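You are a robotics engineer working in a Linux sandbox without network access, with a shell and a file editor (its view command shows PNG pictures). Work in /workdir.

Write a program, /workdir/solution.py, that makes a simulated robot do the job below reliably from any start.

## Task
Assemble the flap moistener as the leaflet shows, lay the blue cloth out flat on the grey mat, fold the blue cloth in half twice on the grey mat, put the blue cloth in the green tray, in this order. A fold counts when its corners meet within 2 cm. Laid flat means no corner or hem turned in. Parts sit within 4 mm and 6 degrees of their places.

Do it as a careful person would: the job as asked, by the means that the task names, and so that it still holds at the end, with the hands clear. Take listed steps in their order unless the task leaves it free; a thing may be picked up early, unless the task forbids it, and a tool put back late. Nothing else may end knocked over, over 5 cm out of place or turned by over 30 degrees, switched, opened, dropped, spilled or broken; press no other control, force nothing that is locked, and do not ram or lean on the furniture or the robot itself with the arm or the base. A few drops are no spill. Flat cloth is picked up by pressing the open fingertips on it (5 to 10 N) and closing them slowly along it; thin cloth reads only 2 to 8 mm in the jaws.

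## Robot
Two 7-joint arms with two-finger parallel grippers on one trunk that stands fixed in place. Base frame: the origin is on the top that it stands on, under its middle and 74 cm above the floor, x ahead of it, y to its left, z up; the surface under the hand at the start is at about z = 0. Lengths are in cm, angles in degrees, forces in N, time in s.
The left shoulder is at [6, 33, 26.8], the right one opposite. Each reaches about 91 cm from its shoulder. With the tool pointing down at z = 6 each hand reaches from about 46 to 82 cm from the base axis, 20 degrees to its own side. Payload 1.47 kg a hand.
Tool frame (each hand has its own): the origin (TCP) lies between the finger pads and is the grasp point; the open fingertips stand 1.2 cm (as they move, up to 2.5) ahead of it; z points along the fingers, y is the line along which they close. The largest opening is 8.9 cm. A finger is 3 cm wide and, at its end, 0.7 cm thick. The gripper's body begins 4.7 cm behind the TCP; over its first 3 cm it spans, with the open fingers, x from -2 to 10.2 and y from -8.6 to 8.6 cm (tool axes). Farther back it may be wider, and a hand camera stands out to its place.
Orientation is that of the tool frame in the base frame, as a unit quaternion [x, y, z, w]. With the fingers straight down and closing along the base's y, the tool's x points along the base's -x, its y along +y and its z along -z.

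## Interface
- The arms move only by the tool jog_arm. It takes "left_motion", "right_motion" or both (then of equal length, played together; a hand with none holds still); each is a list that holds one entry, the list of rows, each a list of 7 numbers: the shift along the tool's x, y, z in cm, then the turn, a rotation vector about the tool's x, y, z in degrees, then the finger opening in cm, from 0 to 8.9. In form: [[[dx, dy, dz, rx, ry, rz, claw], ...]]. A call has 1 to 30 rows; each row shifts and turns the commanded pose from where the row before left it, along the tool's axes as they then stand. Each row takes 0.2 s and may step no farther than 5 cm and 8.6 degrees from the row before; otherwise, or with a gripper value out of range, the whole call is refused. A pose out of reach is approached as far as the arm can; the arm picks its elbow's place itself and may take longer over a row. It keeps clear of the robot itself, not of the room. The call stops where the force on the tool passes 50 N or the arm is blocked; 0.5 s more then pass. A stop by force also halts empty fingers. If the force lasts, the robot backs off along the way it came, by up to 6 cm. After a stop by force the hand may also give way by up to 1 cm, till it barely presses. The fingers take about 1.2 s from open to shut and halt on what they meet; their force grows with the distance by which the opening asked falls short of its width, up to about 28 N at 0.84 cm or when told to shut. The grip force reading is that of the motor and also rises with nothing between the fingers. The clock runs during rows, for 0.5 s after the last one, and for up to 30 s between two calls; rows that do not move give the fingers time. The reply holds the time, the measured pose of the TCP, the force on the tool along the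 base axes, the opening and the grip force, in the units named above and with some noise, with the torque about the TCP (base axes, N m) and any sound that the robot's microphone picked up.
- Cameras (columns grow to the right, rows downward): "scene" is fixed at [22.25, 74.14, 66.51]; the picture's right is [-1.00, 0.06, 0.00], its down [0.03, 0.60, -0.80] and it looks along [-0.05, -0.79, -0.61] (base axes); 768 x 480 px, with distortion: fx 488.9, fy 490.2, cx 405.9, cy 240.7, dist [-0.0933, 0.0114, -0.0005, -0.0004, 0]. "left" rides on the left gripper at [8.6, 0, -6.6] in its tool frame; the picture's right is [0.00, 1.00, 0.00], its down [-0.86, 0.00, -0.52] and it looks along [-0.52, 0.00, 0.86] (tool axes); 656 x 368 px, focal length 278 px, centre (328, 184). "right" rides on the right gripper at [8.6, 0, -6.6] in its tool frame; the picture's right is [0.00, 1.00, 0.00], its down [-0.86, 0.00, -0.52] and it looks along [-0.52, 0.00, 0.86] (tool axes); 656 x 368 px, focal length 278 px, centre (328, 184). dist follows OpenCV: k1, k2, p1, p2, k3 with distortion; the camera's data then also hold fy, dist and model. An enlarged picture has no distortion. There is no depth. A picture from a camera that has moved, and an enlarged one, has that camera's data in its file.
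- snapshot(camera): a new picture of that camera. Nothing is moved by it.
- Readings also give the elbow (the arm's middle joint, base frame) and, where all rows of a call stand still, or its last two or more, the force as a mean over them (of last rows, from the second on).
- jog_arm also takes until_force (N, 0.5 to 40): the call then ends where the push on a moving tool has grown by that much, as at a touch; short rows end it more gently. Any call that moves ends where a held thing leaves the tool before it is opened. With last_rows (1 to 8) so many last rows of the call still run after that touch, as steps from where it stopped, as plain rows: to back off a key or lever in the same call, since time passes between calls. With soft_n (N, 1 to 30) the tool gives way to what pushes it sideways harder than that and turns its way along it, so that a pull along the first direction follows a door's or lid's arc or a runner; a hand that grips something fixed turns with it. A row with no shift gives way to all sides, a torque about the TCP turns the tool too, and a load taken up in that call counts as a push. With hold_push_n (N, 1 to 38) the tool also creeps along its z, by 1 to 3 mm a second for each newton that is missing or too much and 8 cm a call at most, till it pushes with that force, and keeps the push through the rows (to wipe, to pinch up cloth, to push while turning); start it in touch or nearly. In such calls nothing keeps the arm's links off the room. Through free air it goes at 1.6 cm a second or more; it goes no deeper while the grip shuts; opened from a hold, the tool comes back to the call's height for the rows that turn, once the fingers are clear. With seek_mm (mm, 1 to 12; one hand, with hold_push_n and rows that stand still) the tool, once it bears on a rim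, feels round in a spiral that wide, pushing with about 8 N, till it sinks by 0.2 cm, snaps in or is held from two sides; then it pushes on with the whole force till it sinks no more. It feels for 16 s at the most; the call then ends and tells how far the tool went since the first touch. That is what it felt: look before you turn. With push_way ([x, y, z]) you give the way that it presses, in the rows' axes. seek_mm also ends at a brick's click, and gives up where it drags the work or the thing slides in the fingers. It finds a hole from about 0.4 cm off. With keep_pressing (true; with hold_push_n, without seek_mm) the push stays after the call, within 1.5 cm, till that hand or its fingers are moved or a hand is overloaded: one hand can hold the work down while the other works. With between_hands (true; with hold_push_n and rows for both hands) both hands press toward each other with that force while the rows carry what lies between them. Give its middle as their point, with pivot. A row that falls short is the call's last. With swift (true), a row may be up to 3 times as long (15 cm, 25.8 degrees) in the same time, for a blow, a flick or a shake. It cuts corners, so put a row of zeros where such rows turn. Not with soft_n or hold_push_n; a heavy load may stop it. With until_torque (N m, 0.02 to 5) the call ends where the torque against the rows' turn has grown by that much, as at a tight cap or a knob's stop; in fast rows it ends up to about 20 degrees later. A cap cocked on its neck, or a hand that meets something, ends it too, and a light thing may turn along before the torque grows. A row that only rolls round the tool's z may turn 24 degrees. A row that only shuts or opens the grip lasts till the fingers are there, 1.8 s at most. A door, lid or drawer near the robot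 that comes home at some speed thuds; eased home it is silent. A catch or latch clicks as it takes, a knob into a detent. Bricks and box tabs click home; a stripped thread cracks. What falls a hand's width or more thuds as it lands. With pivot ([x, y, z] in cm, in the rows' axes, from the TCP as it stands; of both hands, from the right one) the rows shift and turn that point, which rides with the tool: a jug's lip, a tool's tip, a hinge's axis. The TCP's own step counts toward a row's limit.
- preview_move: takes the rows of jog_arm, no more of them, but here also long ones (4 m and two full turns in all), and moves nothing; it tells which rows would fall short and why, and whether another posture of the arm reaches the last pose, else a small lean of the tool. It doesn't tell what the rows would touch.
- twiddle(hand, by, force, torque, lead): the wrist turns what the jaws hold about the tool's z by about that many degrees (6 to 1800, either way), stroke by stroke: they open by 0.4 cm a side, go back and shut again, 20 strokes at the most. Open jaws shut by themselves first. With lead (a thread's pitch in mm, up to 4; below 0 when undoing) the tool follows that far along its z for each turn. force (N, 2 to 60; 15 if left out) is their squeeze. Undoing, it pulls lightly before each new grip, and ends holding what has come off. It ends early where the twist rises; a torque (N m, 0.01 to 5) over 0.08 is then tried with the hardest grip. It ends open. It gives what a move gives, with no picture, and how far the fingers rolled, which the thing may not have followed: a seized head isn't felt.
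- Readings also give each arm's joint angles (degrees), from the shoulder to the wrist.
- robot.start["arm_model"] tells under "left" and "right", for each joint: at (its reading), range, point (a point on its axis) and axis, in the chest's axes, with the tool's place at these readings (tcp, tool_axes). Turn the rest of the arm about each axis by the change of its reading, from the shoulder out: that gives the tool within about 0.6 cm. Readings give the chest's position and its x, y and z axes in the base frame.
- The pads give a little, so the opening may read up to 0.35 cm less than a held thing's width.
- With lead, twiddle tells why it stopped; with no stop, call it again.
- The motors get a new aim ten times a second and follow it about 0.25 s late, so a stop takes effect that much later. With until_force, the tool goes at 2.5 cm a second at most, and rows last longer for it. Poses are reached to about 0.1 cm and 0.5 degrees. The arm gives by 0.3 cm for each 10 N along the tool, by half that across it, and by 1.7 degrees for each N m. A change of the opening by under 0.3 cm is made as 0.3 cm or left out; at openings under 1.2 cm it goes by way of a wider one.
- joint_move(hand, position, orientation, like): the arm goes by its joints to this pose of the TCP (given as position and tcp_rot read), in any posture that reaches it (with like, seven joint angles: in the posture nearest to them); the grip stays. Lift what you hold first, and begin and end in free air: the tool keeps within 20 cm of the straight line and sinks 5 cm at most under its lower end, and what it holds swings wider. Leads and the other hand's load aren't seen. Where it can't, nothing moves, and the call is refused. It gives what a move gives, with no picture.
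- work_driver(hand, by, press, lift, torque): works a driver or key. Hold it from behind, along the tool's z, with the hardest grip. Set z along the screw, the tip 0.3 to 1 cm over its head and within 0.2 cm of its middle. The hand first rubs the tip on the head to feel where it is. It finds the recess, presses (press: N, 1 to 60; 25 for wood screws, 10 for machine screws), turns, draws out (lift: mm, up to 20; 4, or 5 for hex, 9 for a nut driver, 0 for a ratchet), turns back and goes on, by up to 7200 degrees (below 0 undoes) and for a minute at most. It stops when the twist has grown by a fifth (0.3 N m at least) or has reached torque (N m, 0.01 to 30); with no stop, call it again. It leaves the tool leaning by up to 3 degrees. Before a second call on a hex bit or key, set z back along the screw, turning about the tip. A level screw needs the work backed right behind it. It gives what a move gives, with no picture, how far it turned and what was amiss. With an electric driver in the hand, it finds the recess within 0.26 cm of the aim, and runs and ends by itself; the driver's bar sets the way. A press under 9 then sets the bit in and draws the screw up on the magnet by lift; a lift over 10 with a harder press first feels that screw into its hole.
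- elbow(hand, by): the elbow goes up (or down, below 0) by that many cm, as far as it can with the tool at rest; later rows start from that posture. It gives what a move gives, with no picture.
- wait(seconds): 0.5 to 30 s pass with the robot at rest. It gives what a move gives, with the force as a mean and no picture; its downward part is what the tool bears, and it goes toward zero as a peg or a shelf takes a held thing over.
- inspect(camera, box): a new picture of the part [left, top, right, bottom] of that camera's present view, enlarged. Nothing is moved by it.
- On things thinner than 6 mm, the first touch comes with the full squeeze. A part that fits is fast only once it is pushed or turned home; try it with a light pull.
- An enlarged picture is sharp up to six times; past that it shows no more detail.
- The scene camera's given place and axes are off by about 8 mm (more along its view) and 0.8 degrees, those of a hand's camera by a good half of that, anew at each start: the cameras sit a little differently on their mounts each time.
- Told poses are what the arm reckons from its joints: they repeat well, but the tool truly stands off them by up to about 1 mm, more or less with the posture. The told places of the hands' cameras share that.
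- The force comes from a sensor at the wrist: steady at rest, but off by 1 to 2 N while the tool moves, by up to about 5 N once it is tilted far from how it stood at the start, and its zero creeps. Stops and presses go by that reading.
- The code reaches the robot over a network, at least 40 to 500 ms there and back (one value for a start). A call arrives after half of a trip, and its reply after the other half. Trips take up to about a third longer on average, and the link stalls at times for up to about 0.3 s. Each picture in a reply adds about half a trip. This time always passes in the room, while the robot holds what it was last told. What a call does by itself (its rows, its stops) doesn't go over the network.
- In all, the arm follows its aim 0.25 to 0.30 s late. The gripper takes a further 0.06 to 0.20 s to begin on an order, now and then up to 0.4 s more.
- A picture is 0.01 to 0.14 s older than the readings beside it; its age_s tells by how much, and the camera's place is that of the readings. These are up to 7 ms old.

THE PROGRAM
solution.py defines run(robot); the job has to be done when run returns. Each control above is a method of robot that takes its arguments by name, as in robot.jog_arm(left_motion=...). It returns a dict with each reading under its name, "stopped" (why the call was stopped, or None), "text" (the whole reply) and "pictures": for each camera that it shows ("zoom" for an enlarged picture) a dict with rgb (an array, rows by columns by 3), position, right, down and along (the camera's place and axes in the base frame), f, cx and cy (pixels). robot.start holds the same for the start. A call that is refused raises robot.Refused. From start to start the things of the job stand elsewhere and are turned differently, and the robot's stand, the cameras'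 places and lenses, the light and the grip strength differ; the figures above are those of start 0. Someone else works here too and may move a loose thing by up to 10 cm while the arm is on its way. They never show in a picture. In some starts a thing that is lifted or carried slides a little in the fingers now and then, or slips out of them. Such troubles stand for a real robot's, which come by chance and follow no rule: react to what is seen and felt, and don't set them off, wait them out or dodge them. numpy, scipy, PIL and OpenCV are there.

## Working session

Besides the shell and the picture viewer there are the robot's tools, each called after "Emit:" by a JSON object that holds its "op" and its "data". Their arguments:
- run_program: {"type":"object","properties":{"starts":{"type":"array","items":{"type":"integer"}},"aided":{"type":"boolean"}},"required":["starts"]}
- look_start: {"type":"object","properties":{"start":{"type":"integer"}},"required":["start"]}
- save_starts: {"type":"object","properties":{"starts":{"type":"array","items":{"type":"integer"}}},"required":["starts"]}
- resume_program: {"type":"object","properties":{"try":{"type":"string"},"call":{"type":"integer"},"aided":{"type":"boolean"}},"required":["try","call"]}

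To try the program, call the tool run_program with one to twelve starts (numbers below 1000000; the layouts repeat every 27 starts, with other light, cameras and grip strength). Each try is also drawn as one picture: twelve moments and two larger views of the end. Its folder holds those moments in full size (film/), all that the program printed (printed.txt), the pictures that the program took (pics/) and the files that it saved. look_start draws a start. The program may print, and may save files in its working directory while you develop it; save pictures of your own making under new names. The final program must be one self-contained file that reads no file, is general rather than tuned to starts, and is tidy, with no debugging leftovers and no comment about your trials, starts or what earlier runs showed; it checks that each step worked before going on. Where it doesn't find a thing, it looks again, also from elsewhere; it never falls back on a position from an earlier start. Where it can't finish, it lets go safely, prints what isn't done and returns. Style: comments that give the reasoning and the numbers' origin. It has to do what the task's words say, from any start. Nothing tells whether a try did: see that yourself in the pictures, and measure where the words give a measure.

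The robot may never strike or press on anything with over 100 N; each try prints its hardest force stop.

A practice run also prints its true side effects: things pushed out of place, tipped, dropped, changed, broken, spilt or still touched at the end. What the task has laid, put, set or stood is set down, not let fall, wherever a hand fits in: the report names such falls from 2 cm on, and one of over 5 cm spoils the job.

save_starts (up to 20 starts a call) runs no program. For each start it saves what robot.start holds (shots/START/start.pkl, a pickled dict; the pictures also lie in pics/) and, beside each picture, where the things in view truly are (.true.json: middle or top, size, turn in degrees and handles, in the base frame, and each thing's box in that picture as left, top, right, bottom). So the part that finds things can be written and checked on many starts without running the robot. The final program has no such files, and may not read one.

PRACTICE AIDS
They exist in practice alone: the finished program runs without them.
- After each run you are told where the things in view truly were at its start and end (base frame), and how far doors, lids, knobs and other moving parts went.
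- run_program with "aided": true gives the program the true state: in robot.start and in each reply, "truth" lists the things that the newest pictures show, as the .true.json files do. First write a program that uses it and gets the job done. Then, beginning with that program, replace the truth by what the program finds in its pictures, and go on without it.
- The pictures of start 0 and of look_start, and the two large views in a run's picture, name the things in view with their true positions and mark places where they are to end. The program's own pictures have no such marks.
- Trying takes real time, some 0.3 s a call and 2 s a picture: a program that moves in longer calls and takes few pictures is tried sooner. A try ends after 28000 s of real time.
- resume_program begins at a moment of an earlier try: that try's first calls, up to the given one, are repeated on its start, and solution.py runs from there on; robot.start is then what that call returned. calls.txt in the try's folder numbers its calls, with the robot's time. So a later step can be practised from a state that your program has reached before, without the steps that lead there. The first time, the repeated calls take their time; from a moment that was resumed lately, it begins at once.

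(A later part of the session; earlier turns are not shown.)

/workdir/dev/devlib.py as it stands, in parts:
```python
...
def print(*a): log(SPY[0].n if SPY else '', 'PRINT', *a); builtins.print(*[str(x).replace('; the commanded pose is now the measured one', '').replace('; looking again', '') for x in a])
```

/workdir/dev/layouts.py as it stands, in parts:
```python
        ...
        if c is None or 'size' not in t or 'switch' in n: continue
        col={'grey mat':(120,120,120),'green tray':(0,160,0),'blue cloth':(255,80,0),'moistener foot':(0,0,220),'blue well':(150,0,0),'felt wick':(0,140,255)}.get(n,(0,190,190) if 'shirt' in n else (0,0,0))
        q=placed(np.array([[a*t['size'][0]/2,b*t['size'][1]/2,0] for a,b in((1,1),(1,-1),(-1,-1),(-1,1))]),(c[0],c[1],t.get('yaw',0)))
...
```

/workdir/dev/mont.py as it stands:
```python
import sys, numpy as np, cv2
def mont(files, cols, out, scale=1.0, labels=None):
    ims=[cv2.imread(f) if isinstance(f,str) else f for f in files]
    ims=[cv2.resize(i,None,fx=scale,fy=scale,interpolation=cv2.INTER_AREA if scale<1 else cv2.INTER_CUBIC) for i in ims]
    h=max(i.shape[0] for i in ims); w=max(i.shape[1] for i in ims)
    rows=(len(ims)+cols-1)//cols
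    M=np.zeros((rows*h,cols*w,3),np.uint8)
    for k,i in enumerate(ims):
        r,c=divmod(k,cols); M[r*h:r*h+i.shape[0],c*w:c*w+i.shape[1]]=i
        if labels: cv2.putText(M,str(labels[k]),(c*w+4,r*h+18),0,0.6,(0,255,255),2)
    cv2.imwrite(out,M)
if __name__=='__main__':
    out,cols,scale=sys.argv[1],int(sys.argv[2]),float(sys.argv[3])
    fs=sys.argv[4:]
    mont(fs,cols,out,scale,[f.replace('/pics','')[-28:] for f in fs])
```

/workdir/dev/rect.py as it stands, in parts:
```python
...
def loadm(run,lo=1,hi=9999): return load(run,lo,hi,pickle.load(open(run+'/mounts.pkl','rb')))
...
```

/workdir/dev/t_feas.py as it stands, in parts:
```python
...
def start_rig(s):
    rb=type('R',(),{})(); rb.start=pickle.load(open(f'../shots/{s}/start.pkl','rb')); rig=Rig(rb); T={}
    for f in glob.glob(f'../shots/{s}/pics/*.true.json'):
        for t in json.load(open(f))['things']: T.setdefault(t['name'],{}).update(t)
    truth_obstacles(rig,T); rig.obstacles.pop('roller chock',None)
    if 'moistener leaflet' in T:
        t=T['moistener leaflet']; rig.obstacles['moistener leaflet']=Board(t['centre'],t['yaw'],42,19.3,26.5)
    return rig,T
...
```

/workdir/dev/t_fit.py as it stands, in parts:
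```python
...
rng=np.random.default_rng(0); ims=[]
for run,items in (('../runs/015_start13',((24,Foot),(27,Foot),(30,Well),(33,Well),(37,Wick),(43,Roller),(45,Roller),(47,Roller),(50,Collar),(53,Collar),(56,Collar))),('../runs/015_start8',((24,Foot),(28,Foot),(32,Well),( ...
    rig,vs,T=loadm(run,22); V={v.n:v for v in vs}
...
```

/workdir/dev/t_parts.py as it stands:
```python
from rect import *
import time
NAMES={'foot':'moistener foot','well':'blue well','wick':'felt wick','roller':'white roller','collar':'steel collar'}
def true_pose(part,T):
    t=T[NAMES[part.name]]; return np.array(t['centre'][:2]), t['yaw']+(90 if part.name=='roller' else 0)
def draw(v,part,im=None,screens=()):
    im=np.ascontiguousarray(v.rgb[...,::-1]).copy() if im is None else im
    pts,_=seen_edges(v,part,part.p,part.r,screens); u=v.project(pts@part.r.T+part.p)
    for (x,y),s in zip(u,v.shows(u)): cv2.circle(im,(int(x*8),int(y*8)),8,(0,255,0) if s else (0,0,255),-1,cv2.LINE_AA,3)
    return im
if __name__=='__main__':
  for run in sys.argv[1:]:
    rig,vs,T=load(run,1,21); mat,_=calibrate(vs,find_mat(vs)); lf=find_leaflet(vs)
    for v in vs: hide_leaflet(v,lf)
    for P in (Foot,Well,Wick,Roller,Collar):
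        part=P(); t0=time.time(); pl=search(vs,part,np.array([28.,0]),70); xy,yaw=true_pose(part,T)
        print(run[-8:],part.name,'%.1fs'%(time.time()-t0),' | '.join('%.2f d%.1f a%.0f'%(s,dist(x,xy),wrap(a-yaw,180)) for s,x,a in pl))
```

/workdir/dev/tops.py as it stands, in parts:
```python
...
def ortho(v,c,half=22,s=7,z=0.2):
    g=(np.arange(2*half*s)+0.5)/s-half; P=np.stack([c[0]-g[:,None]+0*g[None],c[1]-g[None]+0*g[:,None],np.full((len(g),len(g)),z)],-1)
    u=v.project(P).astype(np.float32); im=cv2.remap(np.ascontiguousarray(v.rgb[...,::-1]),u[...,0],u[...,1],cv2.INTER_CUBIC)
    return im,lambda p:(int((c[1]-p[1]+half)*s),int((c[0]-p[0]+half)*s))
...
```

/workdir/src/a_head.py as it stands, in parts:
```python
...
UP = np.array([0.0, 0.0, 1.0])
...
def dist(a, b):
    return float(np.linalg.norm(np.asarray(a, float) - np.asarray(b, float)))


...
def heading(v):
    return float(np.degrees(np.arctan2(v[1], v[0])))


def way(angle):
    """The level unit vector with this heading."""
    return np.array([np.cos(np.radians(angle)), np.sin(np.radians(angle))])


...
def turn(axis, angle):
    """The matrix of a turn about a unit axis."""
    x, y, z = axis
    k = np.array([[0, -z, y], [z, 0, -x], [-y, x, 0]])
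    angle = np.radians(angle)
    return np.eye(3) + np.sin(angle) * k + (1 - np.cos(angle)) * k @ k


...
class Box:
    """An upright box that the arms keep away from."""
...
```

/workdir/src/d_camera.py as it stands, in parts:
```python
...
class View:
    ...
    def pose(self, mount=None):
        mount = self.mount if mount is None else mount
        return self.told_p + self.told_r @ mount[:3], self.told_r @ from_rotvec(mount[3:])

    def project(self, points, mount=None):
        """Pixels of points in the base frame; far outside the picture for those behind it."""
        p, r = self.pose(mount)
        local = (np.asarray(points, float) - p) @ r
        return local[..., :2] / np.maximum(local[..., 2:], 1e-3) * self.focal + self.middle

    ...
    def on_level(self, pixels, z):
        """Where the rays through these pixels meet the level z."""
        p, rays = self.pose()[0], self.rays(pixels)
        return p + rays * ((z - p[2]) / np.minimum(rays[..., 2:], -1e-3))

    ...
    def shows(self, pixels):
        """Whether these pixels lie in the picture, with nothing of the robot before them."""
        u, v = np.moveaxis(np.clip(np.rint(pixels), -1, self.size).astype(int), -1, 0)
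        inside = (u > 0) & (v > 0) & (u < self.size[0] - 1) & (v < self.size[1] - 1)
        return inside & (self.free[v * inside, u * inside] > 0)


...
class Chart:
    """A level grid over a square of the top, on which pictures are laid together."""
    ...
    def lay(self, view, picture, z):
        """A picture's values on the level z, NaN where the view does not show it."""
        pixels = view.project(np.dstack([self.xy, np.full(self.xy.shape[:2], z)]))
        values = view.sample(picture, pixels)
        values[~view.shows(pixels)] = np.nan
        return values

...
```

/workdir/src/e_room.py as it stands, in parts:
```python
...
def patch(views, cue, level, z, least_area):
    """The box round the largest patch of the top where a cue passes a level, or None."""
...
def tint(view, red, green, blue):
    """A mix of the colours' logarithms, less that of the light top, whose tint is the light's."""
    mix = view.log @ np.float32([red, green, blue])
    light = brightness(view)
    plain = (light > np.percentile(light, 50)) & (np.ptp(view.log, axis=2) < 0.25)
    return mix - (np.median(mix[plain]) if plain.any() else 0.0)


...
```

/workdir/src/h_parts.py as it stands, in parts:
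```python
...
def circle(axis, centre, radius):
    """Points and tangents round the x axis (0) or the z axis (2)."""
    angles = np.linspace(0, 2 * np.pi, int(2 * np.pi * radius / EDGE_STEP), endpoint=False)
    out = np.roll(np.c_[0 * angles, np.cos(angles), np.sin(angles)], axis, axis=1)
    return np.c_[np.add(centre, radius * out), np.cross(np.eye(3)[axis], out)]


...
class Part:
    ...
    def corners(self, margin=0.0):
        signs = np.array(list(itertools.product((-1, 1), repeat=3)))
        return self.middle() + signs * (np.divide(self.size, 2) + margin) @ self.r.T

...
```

View /workdir/view/a.png

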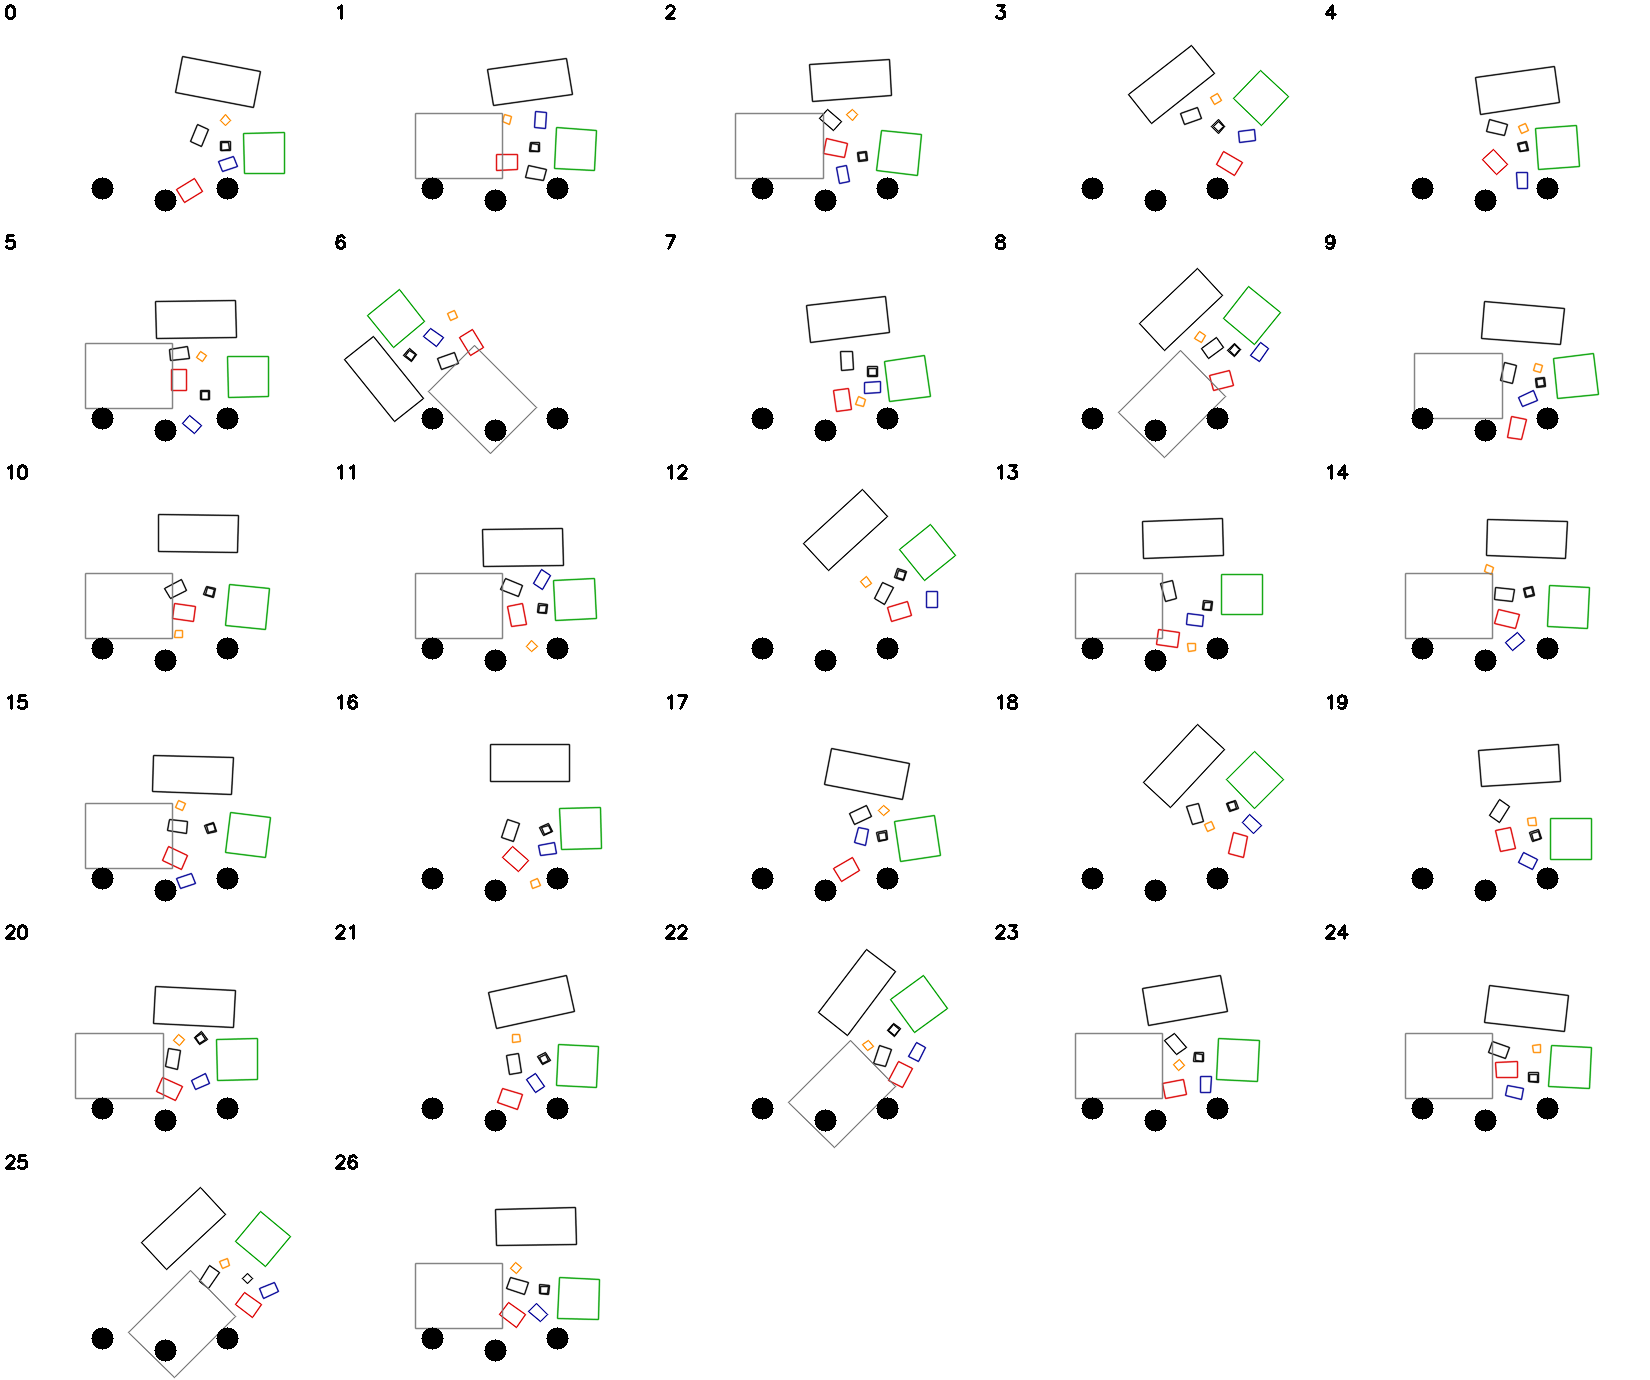

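```bash
cd /workdir/dev; cat tops.py rect.py | head -70; ls ../runs | tr '\n' ' '; cat exp5lib.py exp7lib.py expcommon.py
```

```text
# ortho views of the cloth in the top pictures of runs: tops.py run...
import sys,os,pickle; sys.path.insert(0,'/workdir/dev')
from mont import mont
src=''.join(open('/workdir/src/'+f).read() for f in sorted(os.listdir('/workdir/src')) if f.endswith('.py')); exec(src)
def pics(run):
    f=open(run+'/pics.pkl','rb')
    while True:
        try: d=pickle.load(f)
        except EOFError: return
        d['pic']['rgb']=cv2.imdecode(d['pic']['png'],1)[...,::-1]
        d['T']={}
        for x in d['truth'] or []: d['T'].setdefault(x['name'],{}).update(x)
        yield d
class _R: pass
def load(run,lo=1,hi=9999,mounts=None):
    rb=_R(); rb.start=pickle.load(open('/workdir/shots/1/start.pkl','rb')); rig=Rig(rb); out=[]; T={}
    if mounts is not None:
        for h in HANDS: rig.arms[h].mount[:]=mounts[h]
    for d in pics(run):
        for k,x in d['T'].items(): T.setdefault(k,{}).update(x)
        if d['tag'] not in HANDS or not lo<=d['n']<=hi: continue
        rig.take(d['read'])
        v=View(d['pic'],rig.arms[d['tag']],np.vstack([MAST]+[a.spheres(a.q,a.opening)[0] for a in rig.arms.values()])); v.n=d['n']; v.T=d['T']; v.TT={k:dict(x) for k,x in T.items()}; v.read=d['read']; out.append(v)
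    return rig,out,T
def ortho(v,c,half=22,s=7,z=0.2):
    g=(np.arange(2*half*s)+0.5)/s-half; P=np.stack([c[0]-g[:,None]+0*g[None],c[1]-g[None]+0*g[:,None],np.full((len(g),len(g)),z)],-1)
    u=v.project(P).astype(np.float32); im=cv2.remap(np.ascontiguousarray(v.rgb[...,::-1]),u[...,0],u[...,1],cv2.INTER_CUBIC)
    return im,lambda p:(int((c[1]-p[1]+half)*s),int((c[0]-p[0]+half)*s))
if __name__=='__main__0':
    ims=[];lab=[]
    for run in sys.argv[2:]:
        for d in pics(run):
            v=View(d['pic']); t=d['T'].get('blue cloth')
            if d['n'] and t and t["top_z"]<14 and v.told_r[2,2]<-0.96 and v.told_p[2]>45 and d['cam']!='scene':
                im,P=ortho(v,t['centre'])
                for i,c in enumerate(t['own_corners']): cv2.circle(im,P(c),7,(0,0,255),1); cv2.putText(im,str(i),(P(c)[0]+7,P(c)[1]),0,0.45,(0,255,255),1)
                ims.append(im);lab.append('%s:%d %.2f'%(run.split('start')[1],d['n'],t['lies_open']))
    mont(ims,int(sys.argv[1]),'/workdir/view/a.png',1,lab)
from tops import *
def loadm(run,lo=1,hi=9999): return load(run,lo,hi,pickle.load(open(run+'/mounts.pkl','rb')))
def rect(v,o,ex,ey,xr,yr,s=50,gamma=0.6):
    x=np.arange(xr[0],xr[1],1/s); y=np.arange(yr[1],yr[0],-1/s)
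    P=o+x[None,:,None]*ex+y[:,None,None]*ey
    u=v.project(P).astype(np.float32); im=cv2.remap(np.ascontiguousarray(v.rgb[...,::-1]),u[...,0],u[...,1],cv2.INTER_CUBIC)
    im=(255*(im/255.)**gamma).astype(np.uint8)
    for k in np.arange(np.ceil(xr[0]*2)/2,xr[1],0.5):
        c=int(round((k-xr[0])*s)); w=k==int(k)
        for j in np.arange(np.ceil(yr[0]*2)/2,yr[1],0.5): cv2.circle(im,(c,int(round((yr[1]-j)*s))),1 if w and j==int(j) else 0,(0,255,255),-1)
        if w: cv2.putText(im,str(int(k)),(c-5,12),0,0.4,(0,0,255),1)
    for j in np.arange(np.ceil(yr[0]),yr[1]): cv2.putText(im,str(int(j)),(0,int((yr[1]-j)*s)+4),0,0.4,(0,0,255),1)
    return im
def frame(t):
    R=turn(UP,t['yaw']); return at(t['centre'],0),R[:,0],R[:,1]
003_start13 004_start13 005_start13 006_start13 007_start0 007_start20 007_start6 007_start8 008_start1 008_start10 008_start13 008_start23 009_start1 009_start10 009_start13 010_start1 010_start10 010_start13 010_start23 011_start1 011_start10 011_start13 011_start23 012_start23 013_start23 014_start20 014_start6 014_start8 014_start9 015_start13 015_start8 016_start1 017_start1 018_start14 018_start2 018_start3 019_start0 019_start13 019_start2 019_start25 019_start32 019_start47 def tips(arm): return arm.p + arm.r[:, 2] * tip_lead(arm.opening)
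def side_of(arm): r = arm.aim_r; return heading(r[:2, 0] + np.array([-r[1, 1], r[0, 1]]))
def look(rig, robot, tag='top'):
    v = top_view(rig, robot, np.array(robot.T['blue cloth']['centre'][:2])); oc = cloth(robot, tag); return oc, cloth_outline(v)[0]
def do_pinch(rig, arm, pose):
    p, r, o = pose
    rig.move(arm, p + [0, 0, 1.0], r, o)
    rig.move(arm, p - [0, 0, 0.8], step=0.3, until_force=3)
    rig.jog({arm: [(arm.aim_p, arm.aim_r, c) for c in [o] + list(np.linspace(o, 0, 6))]}, hold_push_n=7)
    log('pinch', arm.name, arm.p, arm.opening)
def tease(rig, robot, xy, axis, C, hang=33):
    pl = Planner(rig); best = None; L, R = rig.arms['left'], rig.arms['right']
    for arm, f in ((L, 90), (R, -90)):
        for s0 in (axis + 90, axis - 90):
            for s1 in (f, f + 180):
                s1 = s0 + wrap(s1 - s0); a, b = C - way(f) * 21, C + way(f) * 13
                st = [(at(xy, 0), s0, PINCH_OPEN, True), (at(xy, 12), s0, 0, False), (at((xy + a) / 2, 28), (s0 + s1) / 2, 0, False), (at(a, hang + 4), s1, 0, False), (at(a + way(f) * 13, hang - 6), s1, 0, False), (at(b, 9), s1, 0, False)]
                x = pl.plan([{arm: s} for s in st])
                if x and (best is None or x[0] - abs(s1 - s0) / 200 > best[0]): best = (x[0] - abs(s1 - s0) / 200, arm, x[1], f)
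    _, arm, poses, f = best; log('tease', arm.name, best[0]); park(rig, rig.other(arm), C - way(f) * 10)
    p, r, o = poses[0][arm]; rig.travel(arm, p + [0, 0, 7], r, o); do_pinch(rig, arm, poses[0][arm])
    rig.move_both(poses[1:4], step=4); rig.move_both(poses[4:], step=3)
    B = rig.other(arm); T = C - way(f) * 15; opts = []
    for side in (f, f + 180):
        p, r, o = tip_pose(at(T + way(side) * (2 if side != f else -4), 22), side, PINCH_OPEN); room, q = rig.best_posture(B, p, r, o, (), rig.bulk(arm))
        if q is not None: opts.append((min(room, 3) - abs(q[6]) / 100, side, p, r))
    _, side, p, r = max(opts); rig.travel(B, p, r, PINCH_OPEN)
    v = View(robot.snapshot(camera=B.name)['pictures'][B.name]); oc = cloth(robot, 'trail'); loop = cloth_outline(v)[0]
    n = int(np.argmax(np.linalg.norm(loop - tips(arm)[:2], axis=1))); N = len(loop); d = unit(unit(loop[(n + 15) % N] - loop[n]) + unit(loop[(n - 15) % N] - loop[n]))
    Q = loop[n] + 2.2 * d; log('Q', Q)
    do_pinch(rig, B, tip_pose(at(Q, 0), side, PINCH_OPEN))
def stretch_lay(rig, robot, C, phi, D, H=30):
    L, R = rig.arms['left'], rig.arms['right']; pl = Planner(rig); h = 90
    a, b = tips(L), tips(R); h0 = heading(a - b); d0 = dist(a, b); m0 = (a + b)[:2] / 2
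    fl, fr = side_of(L) - h0, side_of(R) - h0
    def st(m, h, d, z): return {L: (at(m + way(h) * d / 2, z), h + fl, 0, False), R: (at(m - way(h) * d / 2, z), h + fr, 0, False)}
    E = C + way(phi) * D / 2; run = D + 7; S = E - way(phi) * run; d1 = min(d0 - 1.5, 22); dh = wrap(h - h0)
    x = pl.plan([st(m0, h0, d1, 10), st((m0 + S) / 2, h0 + dh / 2, d1, 22), st(S, h, d1, H)], -5); log('lift', x[0])
    rig.move_both(x[1], step=4)
    w = at(way(h), 0); n = int((37 - d1) / 1.0)
    why = rig.jog({a: [(a.aim_p + s * w * 0.5 * (i + 1), a.aim_r, 0) for i in range(n)] for a, s in ((L, 1), (R, -1))}, until_force=3)
    d = dist(tips(L), tips(R)); log('stretched', bool(why), d, L.force, R.force, L.opening, R.opening); d -= 0.8
    robot.snapshot(camera='scene'); cloth(robot, 'hang')
    path = [(run, D + 2.5), (run - 10, D - 4), (3, 2.0), (0, 0.7)]
    x = pl.plan([st(E - way(phi) * s, h, d, z) for s, z in path], -5); log('lay', x[0])
    rig.move_both(x[1], step=2)
    log('laid', L.opening, R.opening, L.force, R.force)
    rig.jog({a: [(a.aim_p, a.aim_r, 4)] for a in (L, R)})
    rig.move_both([{a: (a.aim_p + [0, 0, 9], a.aim_r, 4) for a in (L, R)}])
def pinch_pair(rig, P, Q):
    L, R = rig.arms['left'], rig.arms['right']; pl = Planner(rig); best = None
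    for a, b in ((P, Q), (Q, P)):
        h0 = heading(a - b)
        for fl, fr in ((0, 180), (0, 0), (180, 180), (180, 0)):
            w = way(h0) * 4
            x = pl.plan([{L: (at(a + w, 9), h0 + fl, PINCH_OPEN, False), R: (at(b - w, 9), h0 + fr, PINCH_OPEN, False)}, {L: (at(a, 0), h0 + fl, PINCH_OPEN, True), R: (at(b, 0), h0 + fr, PINCH_OPEN, True)}])
            if x and (best is None or x[0] - abs(wrap(h0 - 90)) / 100 > best[0]): best = (x[0] - abs(wrap(h0 - 90)) / 100, x[1], fl, fr)
    log('pair', best[0], best[2:]); hover, down = best[1]
    order = sorted((L, R), key=lambda a: -gap(rig.bulk(a, a.posture(*hover[a][:2])), rig.bulk(rig.other(a))))
    for arm in order: rig.travel(arm, *hover[arm])
    for arm in order: do_pinch(rig, arm, down[arm])
OPEN = 2.6
def tips(arm): return arm.p + arm.r[:, 2] * tip_lead(arm.opening)
def side_of(arm): r = arm.aim_r; return heading(r[:2, 0] + np.array([-r[1, 1], r[0, 1]]))
def look(rig, robot, tag='top'):
    v = top_view(rig, robot, np.array(robot.T['blue cloth']['centre'][:2]), 50); oc = cloth(robot, tag); return oc, cloth_outline(v)[0]
def do_pinch(rig, poses, f=7):
    rig.move_both([{a: (p + [0, 0, 1.0], r, o) for a, (p, r, o) in poses.items()}])
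    for arm, (p, r, o) in poses.items():
        rig.move(arm, p - [0, 0, 0.8], step=0.3, until_force=3)
    for arm, (p, r, o) in poses.items():
        rig.jog({arm: [(arm.aim_p, arm.aim_r, c) for c in [o] + list(np.linspace(o, 0, 5))]}, hold_push_n=f)
        log('pinch', arm.name, tips(arm), arm.opening)
def chord(rig, m, h, d, z, cams, twist=0, o=0, pinch=False):
    """h: heading from right hand to left hand. twist>0: cloth trails to the left of h."""
    L, R = rig.arms['left'], rig.arms['right']
    return {L: (at(m + way(h) * d / 2, z), h + cams[0] + twist, o, pinch), R: (at(m - way(h) * d / 2, z), h + cams[1] - twist, o, pinch)}
CAMS = ((0, 180), (0, 0), (180, 180), (180, 0))
def grab(rig, hover, down):
    order = sorted(hover, key=lambda a: -gap(rig.bulk(a, a.posture(*hover[a][:2])), rig.bulk(rig.other(a))))
    for arm in order: rig.travel(arm, *hover[arm])
    do_pinch(rig, down)
def let_go(rig, arms, o=OPEN):
    rig.jog({a: [(a.aim_p, a.aim_r, o)] for a in arms})
    rig.move_both([{a: (a.aim_p + [0, 0, 7], a.aim_r, o) for a in arms}])
def hem(rig, A, B, inside, then):
    """pinch corners A,B; then(h0, m0, d0, cams, tw0) -> stations"""
    pl = Planner(rig); best = None
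    for a, b in ((A, B), (B, A)):
        h0 = heading(a - b); s = np.sign(way(h0 + 90) @ (inside - a)); m0 = (a + b) / 2 + s * way(h0 + 90) * 1.05; d0 = dist(a, b) - 2.1
        for cams in CAMS:
            for more, tag in then(h0, m0, d0, cams, s):
                x = pl.plan([chord(rig, m0, h0, d0 + 4, 7, cams, 45 * s, OPEN), chord(rig, m0, h0, d0, 0, cams, 45 * s, OPEN, True)] + more, -1 if best is None else best[0])
                if x and (best is None or x[0] > best[0]): best = (x[0], x[1], cams, tag)
    log('hem', best[0], best[2:]); return pl, best
def spread(rig, robot, A, B, inside, E, phi):
    L, R = rig.arms['left'], rig.arms['right']; D = CLOTH_SIDE - 1.9; run = D + 5; S = E - way(phi) * run
    def lay(h, d, cams):
        s = np.sign(way(h + 90) @ -way(phi))
        return [chord(rig, E - way(phi) * x, h, d, z, cams, 45 * s * t) for x, z, t in ((run, D + 3, 0), (run - 8, D - 3, 0), (12, 10.5, 0.3), (2.5, 1.6, 1), (0, 0.5, 1))]
    def then(h0, m0, d0, cams, s):
        for h in (phi + 90, phi - 90):
            dh = wrap(h - h0)
            if abs(dh) < 110: yield [chord(rig, m0, h0, d0 - 3, 7, cams, 20 * s), chord(rig, (m0 + S) / 2, h0 + dh / 2, 22, 22, cams), chord(rig, S, h, 22, D + 4, cams)] + lay(h, 24.5, cams), h
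    pl, (_, poses, cams, h) = hem(rig, A, B, inside, then)
    grab(rig, *poses[:2]); rig.move_both(poses[2:5], step=4)
    w = at(way(h), 0)
    why = rig.jog({a: [(a.aim_p + s * w * 0.4 * (i + 1), a.aim_r, 0) for i in range(18)] for a, s in ((L, 1), (R, -1))}, until_force=2.5)
    d = dist(tips(L), tips(R)); log('stretched', bool(why), d, L.force, R.force, L.opening, R.opening); d -= 0.8
    robot.snapshot(camera='scene'); cloth(robot, 'hang')
    x = pl.plan(lay(h, d, cams), -5); log('lay', x[0]); rig.move_both(x[1], step=2)
    log('laid', tips(L), tips(R), L.opening, R.opening, L.force, R.force); let_go(rig, (L, R))
def fold1(rig, robot, A, B, A2, B2):
    L, R = rig.arms['left'], rig.arms['right']; far, near = (A + B) / 2, (A2 + B2) / 2; t = unit(near - far); n = dist(far, near)
    def then(h0, m0, d0, cams, s):
        h1 = h0 + wrap(heading(A2 - B2) - h0, 180); d = CLOTH_SIDE - 3.8 + 0.3; a, b = far + t * 1.5, near - t * 1.9
        yield [chord(rig, a + (b - a) * x, h0 + (h1 - h0) * x, d, z, cams, 45 * s * tw) for x, z, tw in ((0.04, 2.5, 0.8), (0.2, 7.5, 0.3), (0.45, 11.5, 0), (0.65, 10, 0), (0.9, 4, -0.7), (1, 0.9, -1))], 0
    pl, (_, poses, cams, _) = hem(rig, A, B, near, then)
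    grab(rig, *poses[:2]); rig.move_both(poses[2:], step=2)
    log('folded', tips(L), tips(R), L.opening, R.opening, L.force, R.force); let_go(rig, (L, R))
def start_up(rig):
    L, R = rig.arms['left'], rig.arms['right']
    homes = {L: (np.array([34., 18, 36]), hand_down(-15, 10)), R: (np.array([34., -18, 36]), hand_down(15, 10))}
    for arm in sorted(homes, key=lambda a: -gap(rig.bulk(a, a.posture(*homes[a])), rig.bulk(rig.other(a)))):
        if arm.p[2] < 34: rig.move(arm, at(arm.p, 36))
        rig.repose(arm, arm.posture(*homes[arm]))
def cloth(robot, tag=''):
    t = robot.T['blue cloth']; log(robot.n, tag, 'cloth', t['own_corners'], t['lies_open'], t['top_z']); return np.array(t['own_corners'])
def park(rig, arm, away):
    other = rig.bulk(rig.other(arm)); opts = []
    if (np.linalg.norm(rig.bulk(arm)[-30:, :2] - away, axis=1).min() > 36): return
    for az in range(-90, 91, 15):
        for rad in (30, 38):
            p = at(arm.base + rad * way(az), 30); q = arm.posture(p, hand_down(az))
            room = rig.clearance(arm, q, 8.9, (), other)
            if room > 3: opts.append((min(dist(p[:2], away), 46) - abs(az) / 30 + min(room, 6) / 2, az, rad))
    _, az, rad = max(opts); rig.travel(arm, at(arm.base + rad * way(az), 30), hand_down(az))
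def top_view(rig, robot, xy, h=48, arm=None):
    opts = []
    for a in [arm] if arm else rig.arms.values():
        for side in range(0, 360, 30):
            p, r = cam_pose(at(xy, h), side, 12); q = a.posture(p, r); room = rig.clearance(a, q, 8.9)
            if q is not None: opts.append((min(room, 4) - np.abs(q - a.q).max() / 60 - abs(q[6]) / 100, a.name, side))
    _, n, side = max(opts); a = rig.arms[n]; park(rig, rig.other(a), xy)
    rig.travel(a, *cam_pose(at(xy, h), side, 12), 8.9)
    return View(robot.snapshot(camera=n)['pictures'][n])
def pinch_down(rig, arm, pose, f=7):
    p, r, o = pose
    rig.move(arm, p + [0, 0, 1.0])
    rig.move(arm, p - [0, 0, 0.8], step=0.3, until_force=3)
    rig.jog({arm: [(arm.aim_p, arm.aim_r, c) for c in [o] + list(np.linspace(o, 0, 9)) + [0]]}, hold_push_n=f)
    log('pinch', arm.name, arm.p, arm.opening)
def nearest(loop, p): return int(np.argmin(np.linalg.norm(loop - p[:2], axis=1)))
```

```bash
cd /workdir/dev; cat > heaps.py <<'E'
from rect import *
from t_feas import start_rig
ims=[];lab=[]
for run in '018_start14 018_start2 018_start3 019_start0 019_start13 019_start25 019_start32 019_start47'.split():
    rig,vs,_=loadm('../runs/'+run,1,22); T=start_rig(int(run.split('start')[1])%27)[1]
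    b=patch(vs,navy,0.9,2,70); c=T['blue cloth']['centre'] if 'blue cloth' in T else b.centre
    t=T.get('blue cloth')
    v=max(vs,key=lambda v:-dist(v.pose()[0][:2],c[:2])-100*(1-v.shows(v.project(Box(c,0,22,22,1).corners())).mean()))
    im,P=ortho(v,c,15,12,1.5); im=(255*(im/255.)**0.7).astype(np.uint8)
    if t:
        for i,k in enumerate(t['own_corners']):
            k=v.on_level(v.project(np.array(k)),1.5); cv2.circle(im,P(k),7,(0,0,255),1); cv2.putText(im,str(i),(P(k)[0]+7,P(k)[1]),0,0.5,(0,255,255),1)
    ims.append(im); lab.append(run)
mont(ims,4,'/workdir/view/a.png',1,lab)
for s in range(27):
    t=start_rig(s)[1].get('blue cloth')
    if t:
        k=np.array(t['own_corners']); m=k[[1,3]].mean(0); R=turn(UP,-heading(k[1]-k[3])); print(s,round(heading(k[1]-k[3])),((k-m*(1,1,0))@R.T).round(1).tolist())
E
python3 heaps.py
```

```text
0 -92 [[-1.8, -2.4, 0.1], [10.7, 0.0, 0.3], [0.7, -1.8, 6.0], [-10.7, -0.0, 0.1]]
1 -72 [[-3.1, -1.2, 0.1], [9.4, -0.0, 0.2], [-1.0, -0.3, 4.4], [-9.4, 0.0, 0.1]]
2 -88 [[-2.1, -1.5, 0.1], [10.4, 0.0, 0.2], [-2.7, -1.0, 5.5], [-10.4, 0.0, 0.1]]
3 -43 [[-2.7, -2.5, 0.3], [9.6, 0.0, 0.2], [1.5, -3.5, 4.6], [-9.6, 0.0, 0.1]]
4 -89 [[-4.0, -2.6, 0.3], [8.1, -0.0, 0.2], [-1.3, -1.4, 4.7], [-8.1, -0.0, 0.1]]
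5 -80 [[-3.1, -0.2, 0.1], [9.7, -0.0, 0.9], [-1.1, -0.3, 5.3], [-9.7, -0.0, 0.1]]
6 46 [[-2.2, -1.6, 1.6], [10.4, -0.0, 0.2], [0.7, -3.4, 3.0], [-10.4, 0.0, 0.1]]
7 -89 [[-3.0, -3.2, 0.5], [9.4, -0.0, 0.3], [0.1, -3.4, 5.0], [-9.4, -0.0, 0.1]]
8 -25 [[-2.3, -0.6, 0.1], [10.1, -0.0, 0.4], [-2.2, -2.0, 4.2], [-10.1, -0.0, 0.1]]
9 -79 [[-2.9, -1.0, 0.6], [9.4, 0.0, 0.2], [-0.6, -2.9, 5.4], [-9.4, 0.0, 0.1]]
10 -95 [[-2.3, -1.4, 0.9], [8.8, -0.0, 0.2], [0.3, -3.7, 3.1], [-8.8, 0.0, 0.1]]
11 -76 [[-0.3, -2.9, 0.1], [11.1, 0.0, 0.6], [-0.2, -1.4, 4.9], [-11.1, -0.0, 0.3]]
12 -41 [[-2.3, -2.6, 0.7], [10.1, 0.0, 0.2], [0.3, -3.1, 5.6], [-10.1, 0.0, 0.1]]
13 -84 [[-2.4, -1.7, 0.4], [10.0, 0.0, 0.2], [0.1, -1.4, 4.5], [-10.0, 0.0, 0.1]]
14 -84 [[-2.2, 0.0, 0.2], [9.8, -0.0, 0.2], [-1.7, 0.3, 4.8], [-9.8, 0.0, 0.1]]
15 -100 [[-0.6, -3.5, 0.1], [11.9, 0.0, 0.2], [1.3, -2.9, 3.9], [-11.9, 0.0, 0.1]]
16 -91 [[-1.5, -2.4, 0.1], [11.2, 0.0, 0.2], [0.9, -3.9, 4.5], [-11.2, -0.0, 0.1]]
17 -92 [[-3.1, 0.2, 0.1], [10.5, -0.0, 0.2], [-1.2, -1.8, 4.7], [-10.5, 0.0, 0.1]]
18 -62 [[-2.1, -1.2, 0.2], [9.8, 0.0, 0.2], [0.9, -3.7, 3.8], [-9.8, 0.0, 0.1]]
20 -83 [[-0.8, -1.7, 0.1], [11.5, 0.0, 0.2], [-0.6, -1.2, 4.7], [-11.5, -0.0, 0.2]]
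21 -77 [[-1.1, -3.6, 0.1], [11.5, -0.0, 0.2], [0.6, -5.2, 4.6], [-11.5, -0.0, 0.1]]
22 -36 [[-2.8, -0.6, 0.1], [9.7, -0.0, 0.2], [-0.8, -2.5, 4.6], [-9.7, 0.0, 0.1]]
23 -85 [[-0.6, -1.6, 1.0], [10.8, 0.0, 0.2], [-0.9, -1.3, 5.5], [-10.8, 0.0, 0.1]]
24 -67 [[-3.6, -0.3, 0.1], [9.3, -0.0, 0.2], [-1.3, -0.5, 4.6], [-9.3, 0.0, 0.1]]
25 -53 [[-1.2, -3.6, 1.1], [11.2, -0.0, 0.2], [0.9, -4.0, 5.4], [-11.2, 0.0, 0.1]]
26 -73 [[-2.3, 1.1, 0.1], [9.7, -0.0, 0.2], [-2.6, -3.0, 4.0], [-9.7, -0.0, 0.1]]
```

View /workdir/view/a.png

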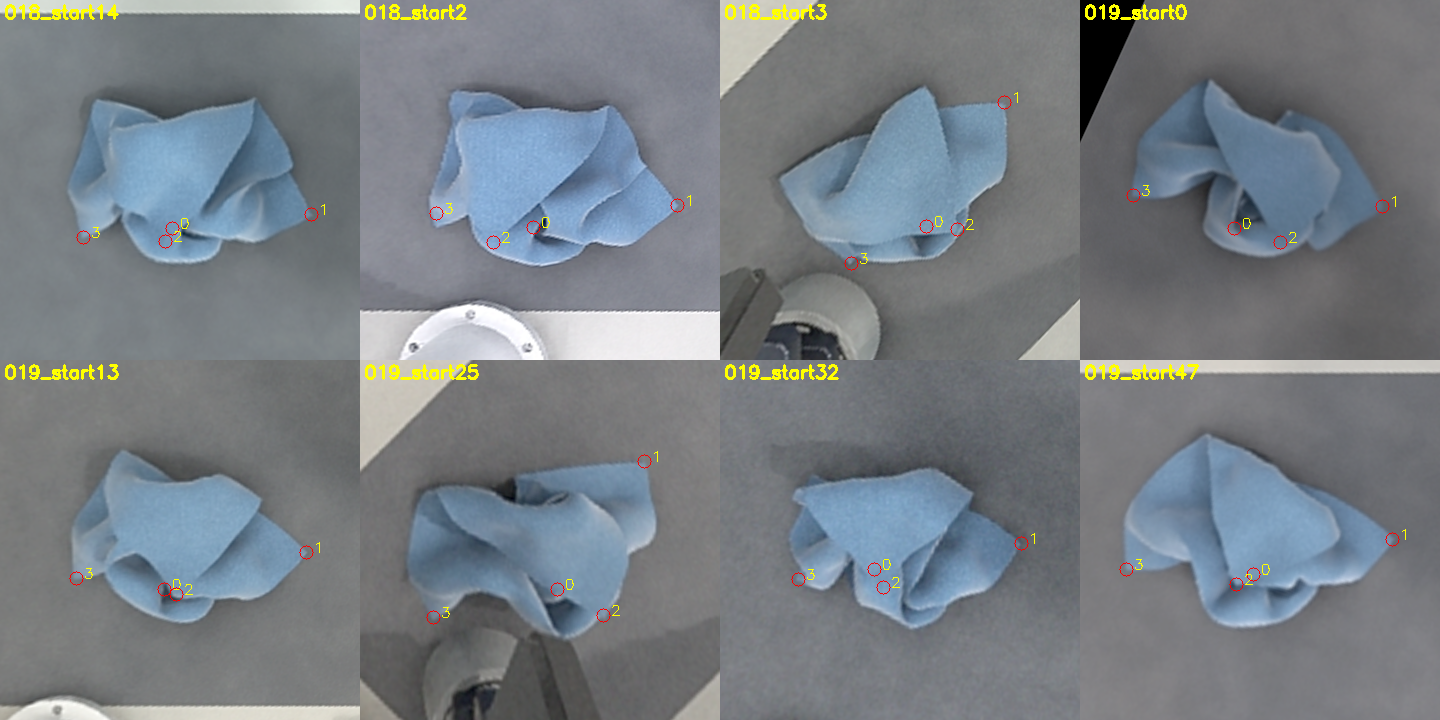

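```bash
cd /workdir/dev; cat > cols.py <<'E'
from rect import *
from t_feas import start_rig
print(start_rig(1)[1]['blue cloth']); print(start_rig(1)[1]['green tray'])
for run in '018_start14 018_start2 018_start3 019_start0 019_start13 019_start25 019_start32 019_start47'.split():
    rig,vs,_=loadm('../runs/'+run,1,22); T=start_rig(int(run.split('start')[1])%27)[1]; out=run
    for n,c,z,h in (('cloth',T['blue cloth']['centre'],2.5,4),('tray',T['green tray']['centre'],0.5,7),('mat',np.array(T['blue cloth']['centre'])[:2]+way(T['green tray']['yaw']*0+heading(np.subtract(*np.array(T['blue cloth']['own_corners'])[[1,3]])))*16,0,2)):
        ch=Chart(c,h,0.3); a=np.array([[ch.lay(v,tint(v,*m),z).ravel() for v in vs] for m in((-1,0,1),(0,-1,1))]).reshape(2,-1)
        out+=' | %s BR %s BG %s'%(n,np.nanpercentile(a[0],[2,50,98]).round(2),np.nanpercentile(a[1],[2,50,98]).round(2))
    print(out)
E
python3 cols.py
```

```text
{'name': 'blue cloth', 'centre': [25.2, 21.4, 2.3], 'corners': [[25.5, 10.9, 0.2], [31.5, 27.7, 0.9], [19.8, 28.8, 0.1], [22.0, 13.1, 0.5]], 'top_z': 6.5, 'own_corners': [[20.6, 22.4, 0.1], [25.5, 10.9, 0.2], [22.1, 20.7, 4.4], [19.8, 28.8, 0.1]], 'lies_open': 0.22, 'box': [342, 0, 458, 32]}
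{'name': 'green tray', 'top': [26.7, -42.4, 0.4], 'size': [21.4, 21.4, 2.2], 'yaw': -93.0, 'centre': [26.7, -42.4, 1.1], 'tilt': 0, 'foot_top_z': [0.0, 2.2], 'box': [123, 0, 300, 95]}
018_start14 | cloth BR [0.41 0.55 0.6 ] BG [0.21 0.26 0.29] | tray BR [0.03 0.12 0.17] BG [-0.22 -0.16 -0.04] | mat BR [0.04 0.1  0.12] BG [0.04 0.07 0.08]
018_start2 | cloth BR [0.47 0.57 0.62] BG [0.23 0.26 0.31] | tray BR [0.04 0.13 0.19] BG [-0.21 -0.12 -0.04] | mat BR [0.06 0.11 0.13] BG [0.06 0.08 0.09]Traceback (most recent call last):
  File "/workdir/dev/cols.py", line 6, in <module>
    for n,c,z,h in (('cloth',T['blue cloth']['centre'],2.5,4),('tray',T['green tray']['centre'],0.5,7),('mat',np.array(T['blue cloth']['centre'])[:2]+way(T['green tray']['yaw']*0+heading(np.subtract(*np.array(T['blue cloth']['own_corners'])[[1,3]])))*16,0,2)):
                                                                      ~~~~~~~~~~~~~~~^^^^^^^^^^
KeyError: 'centre'
```

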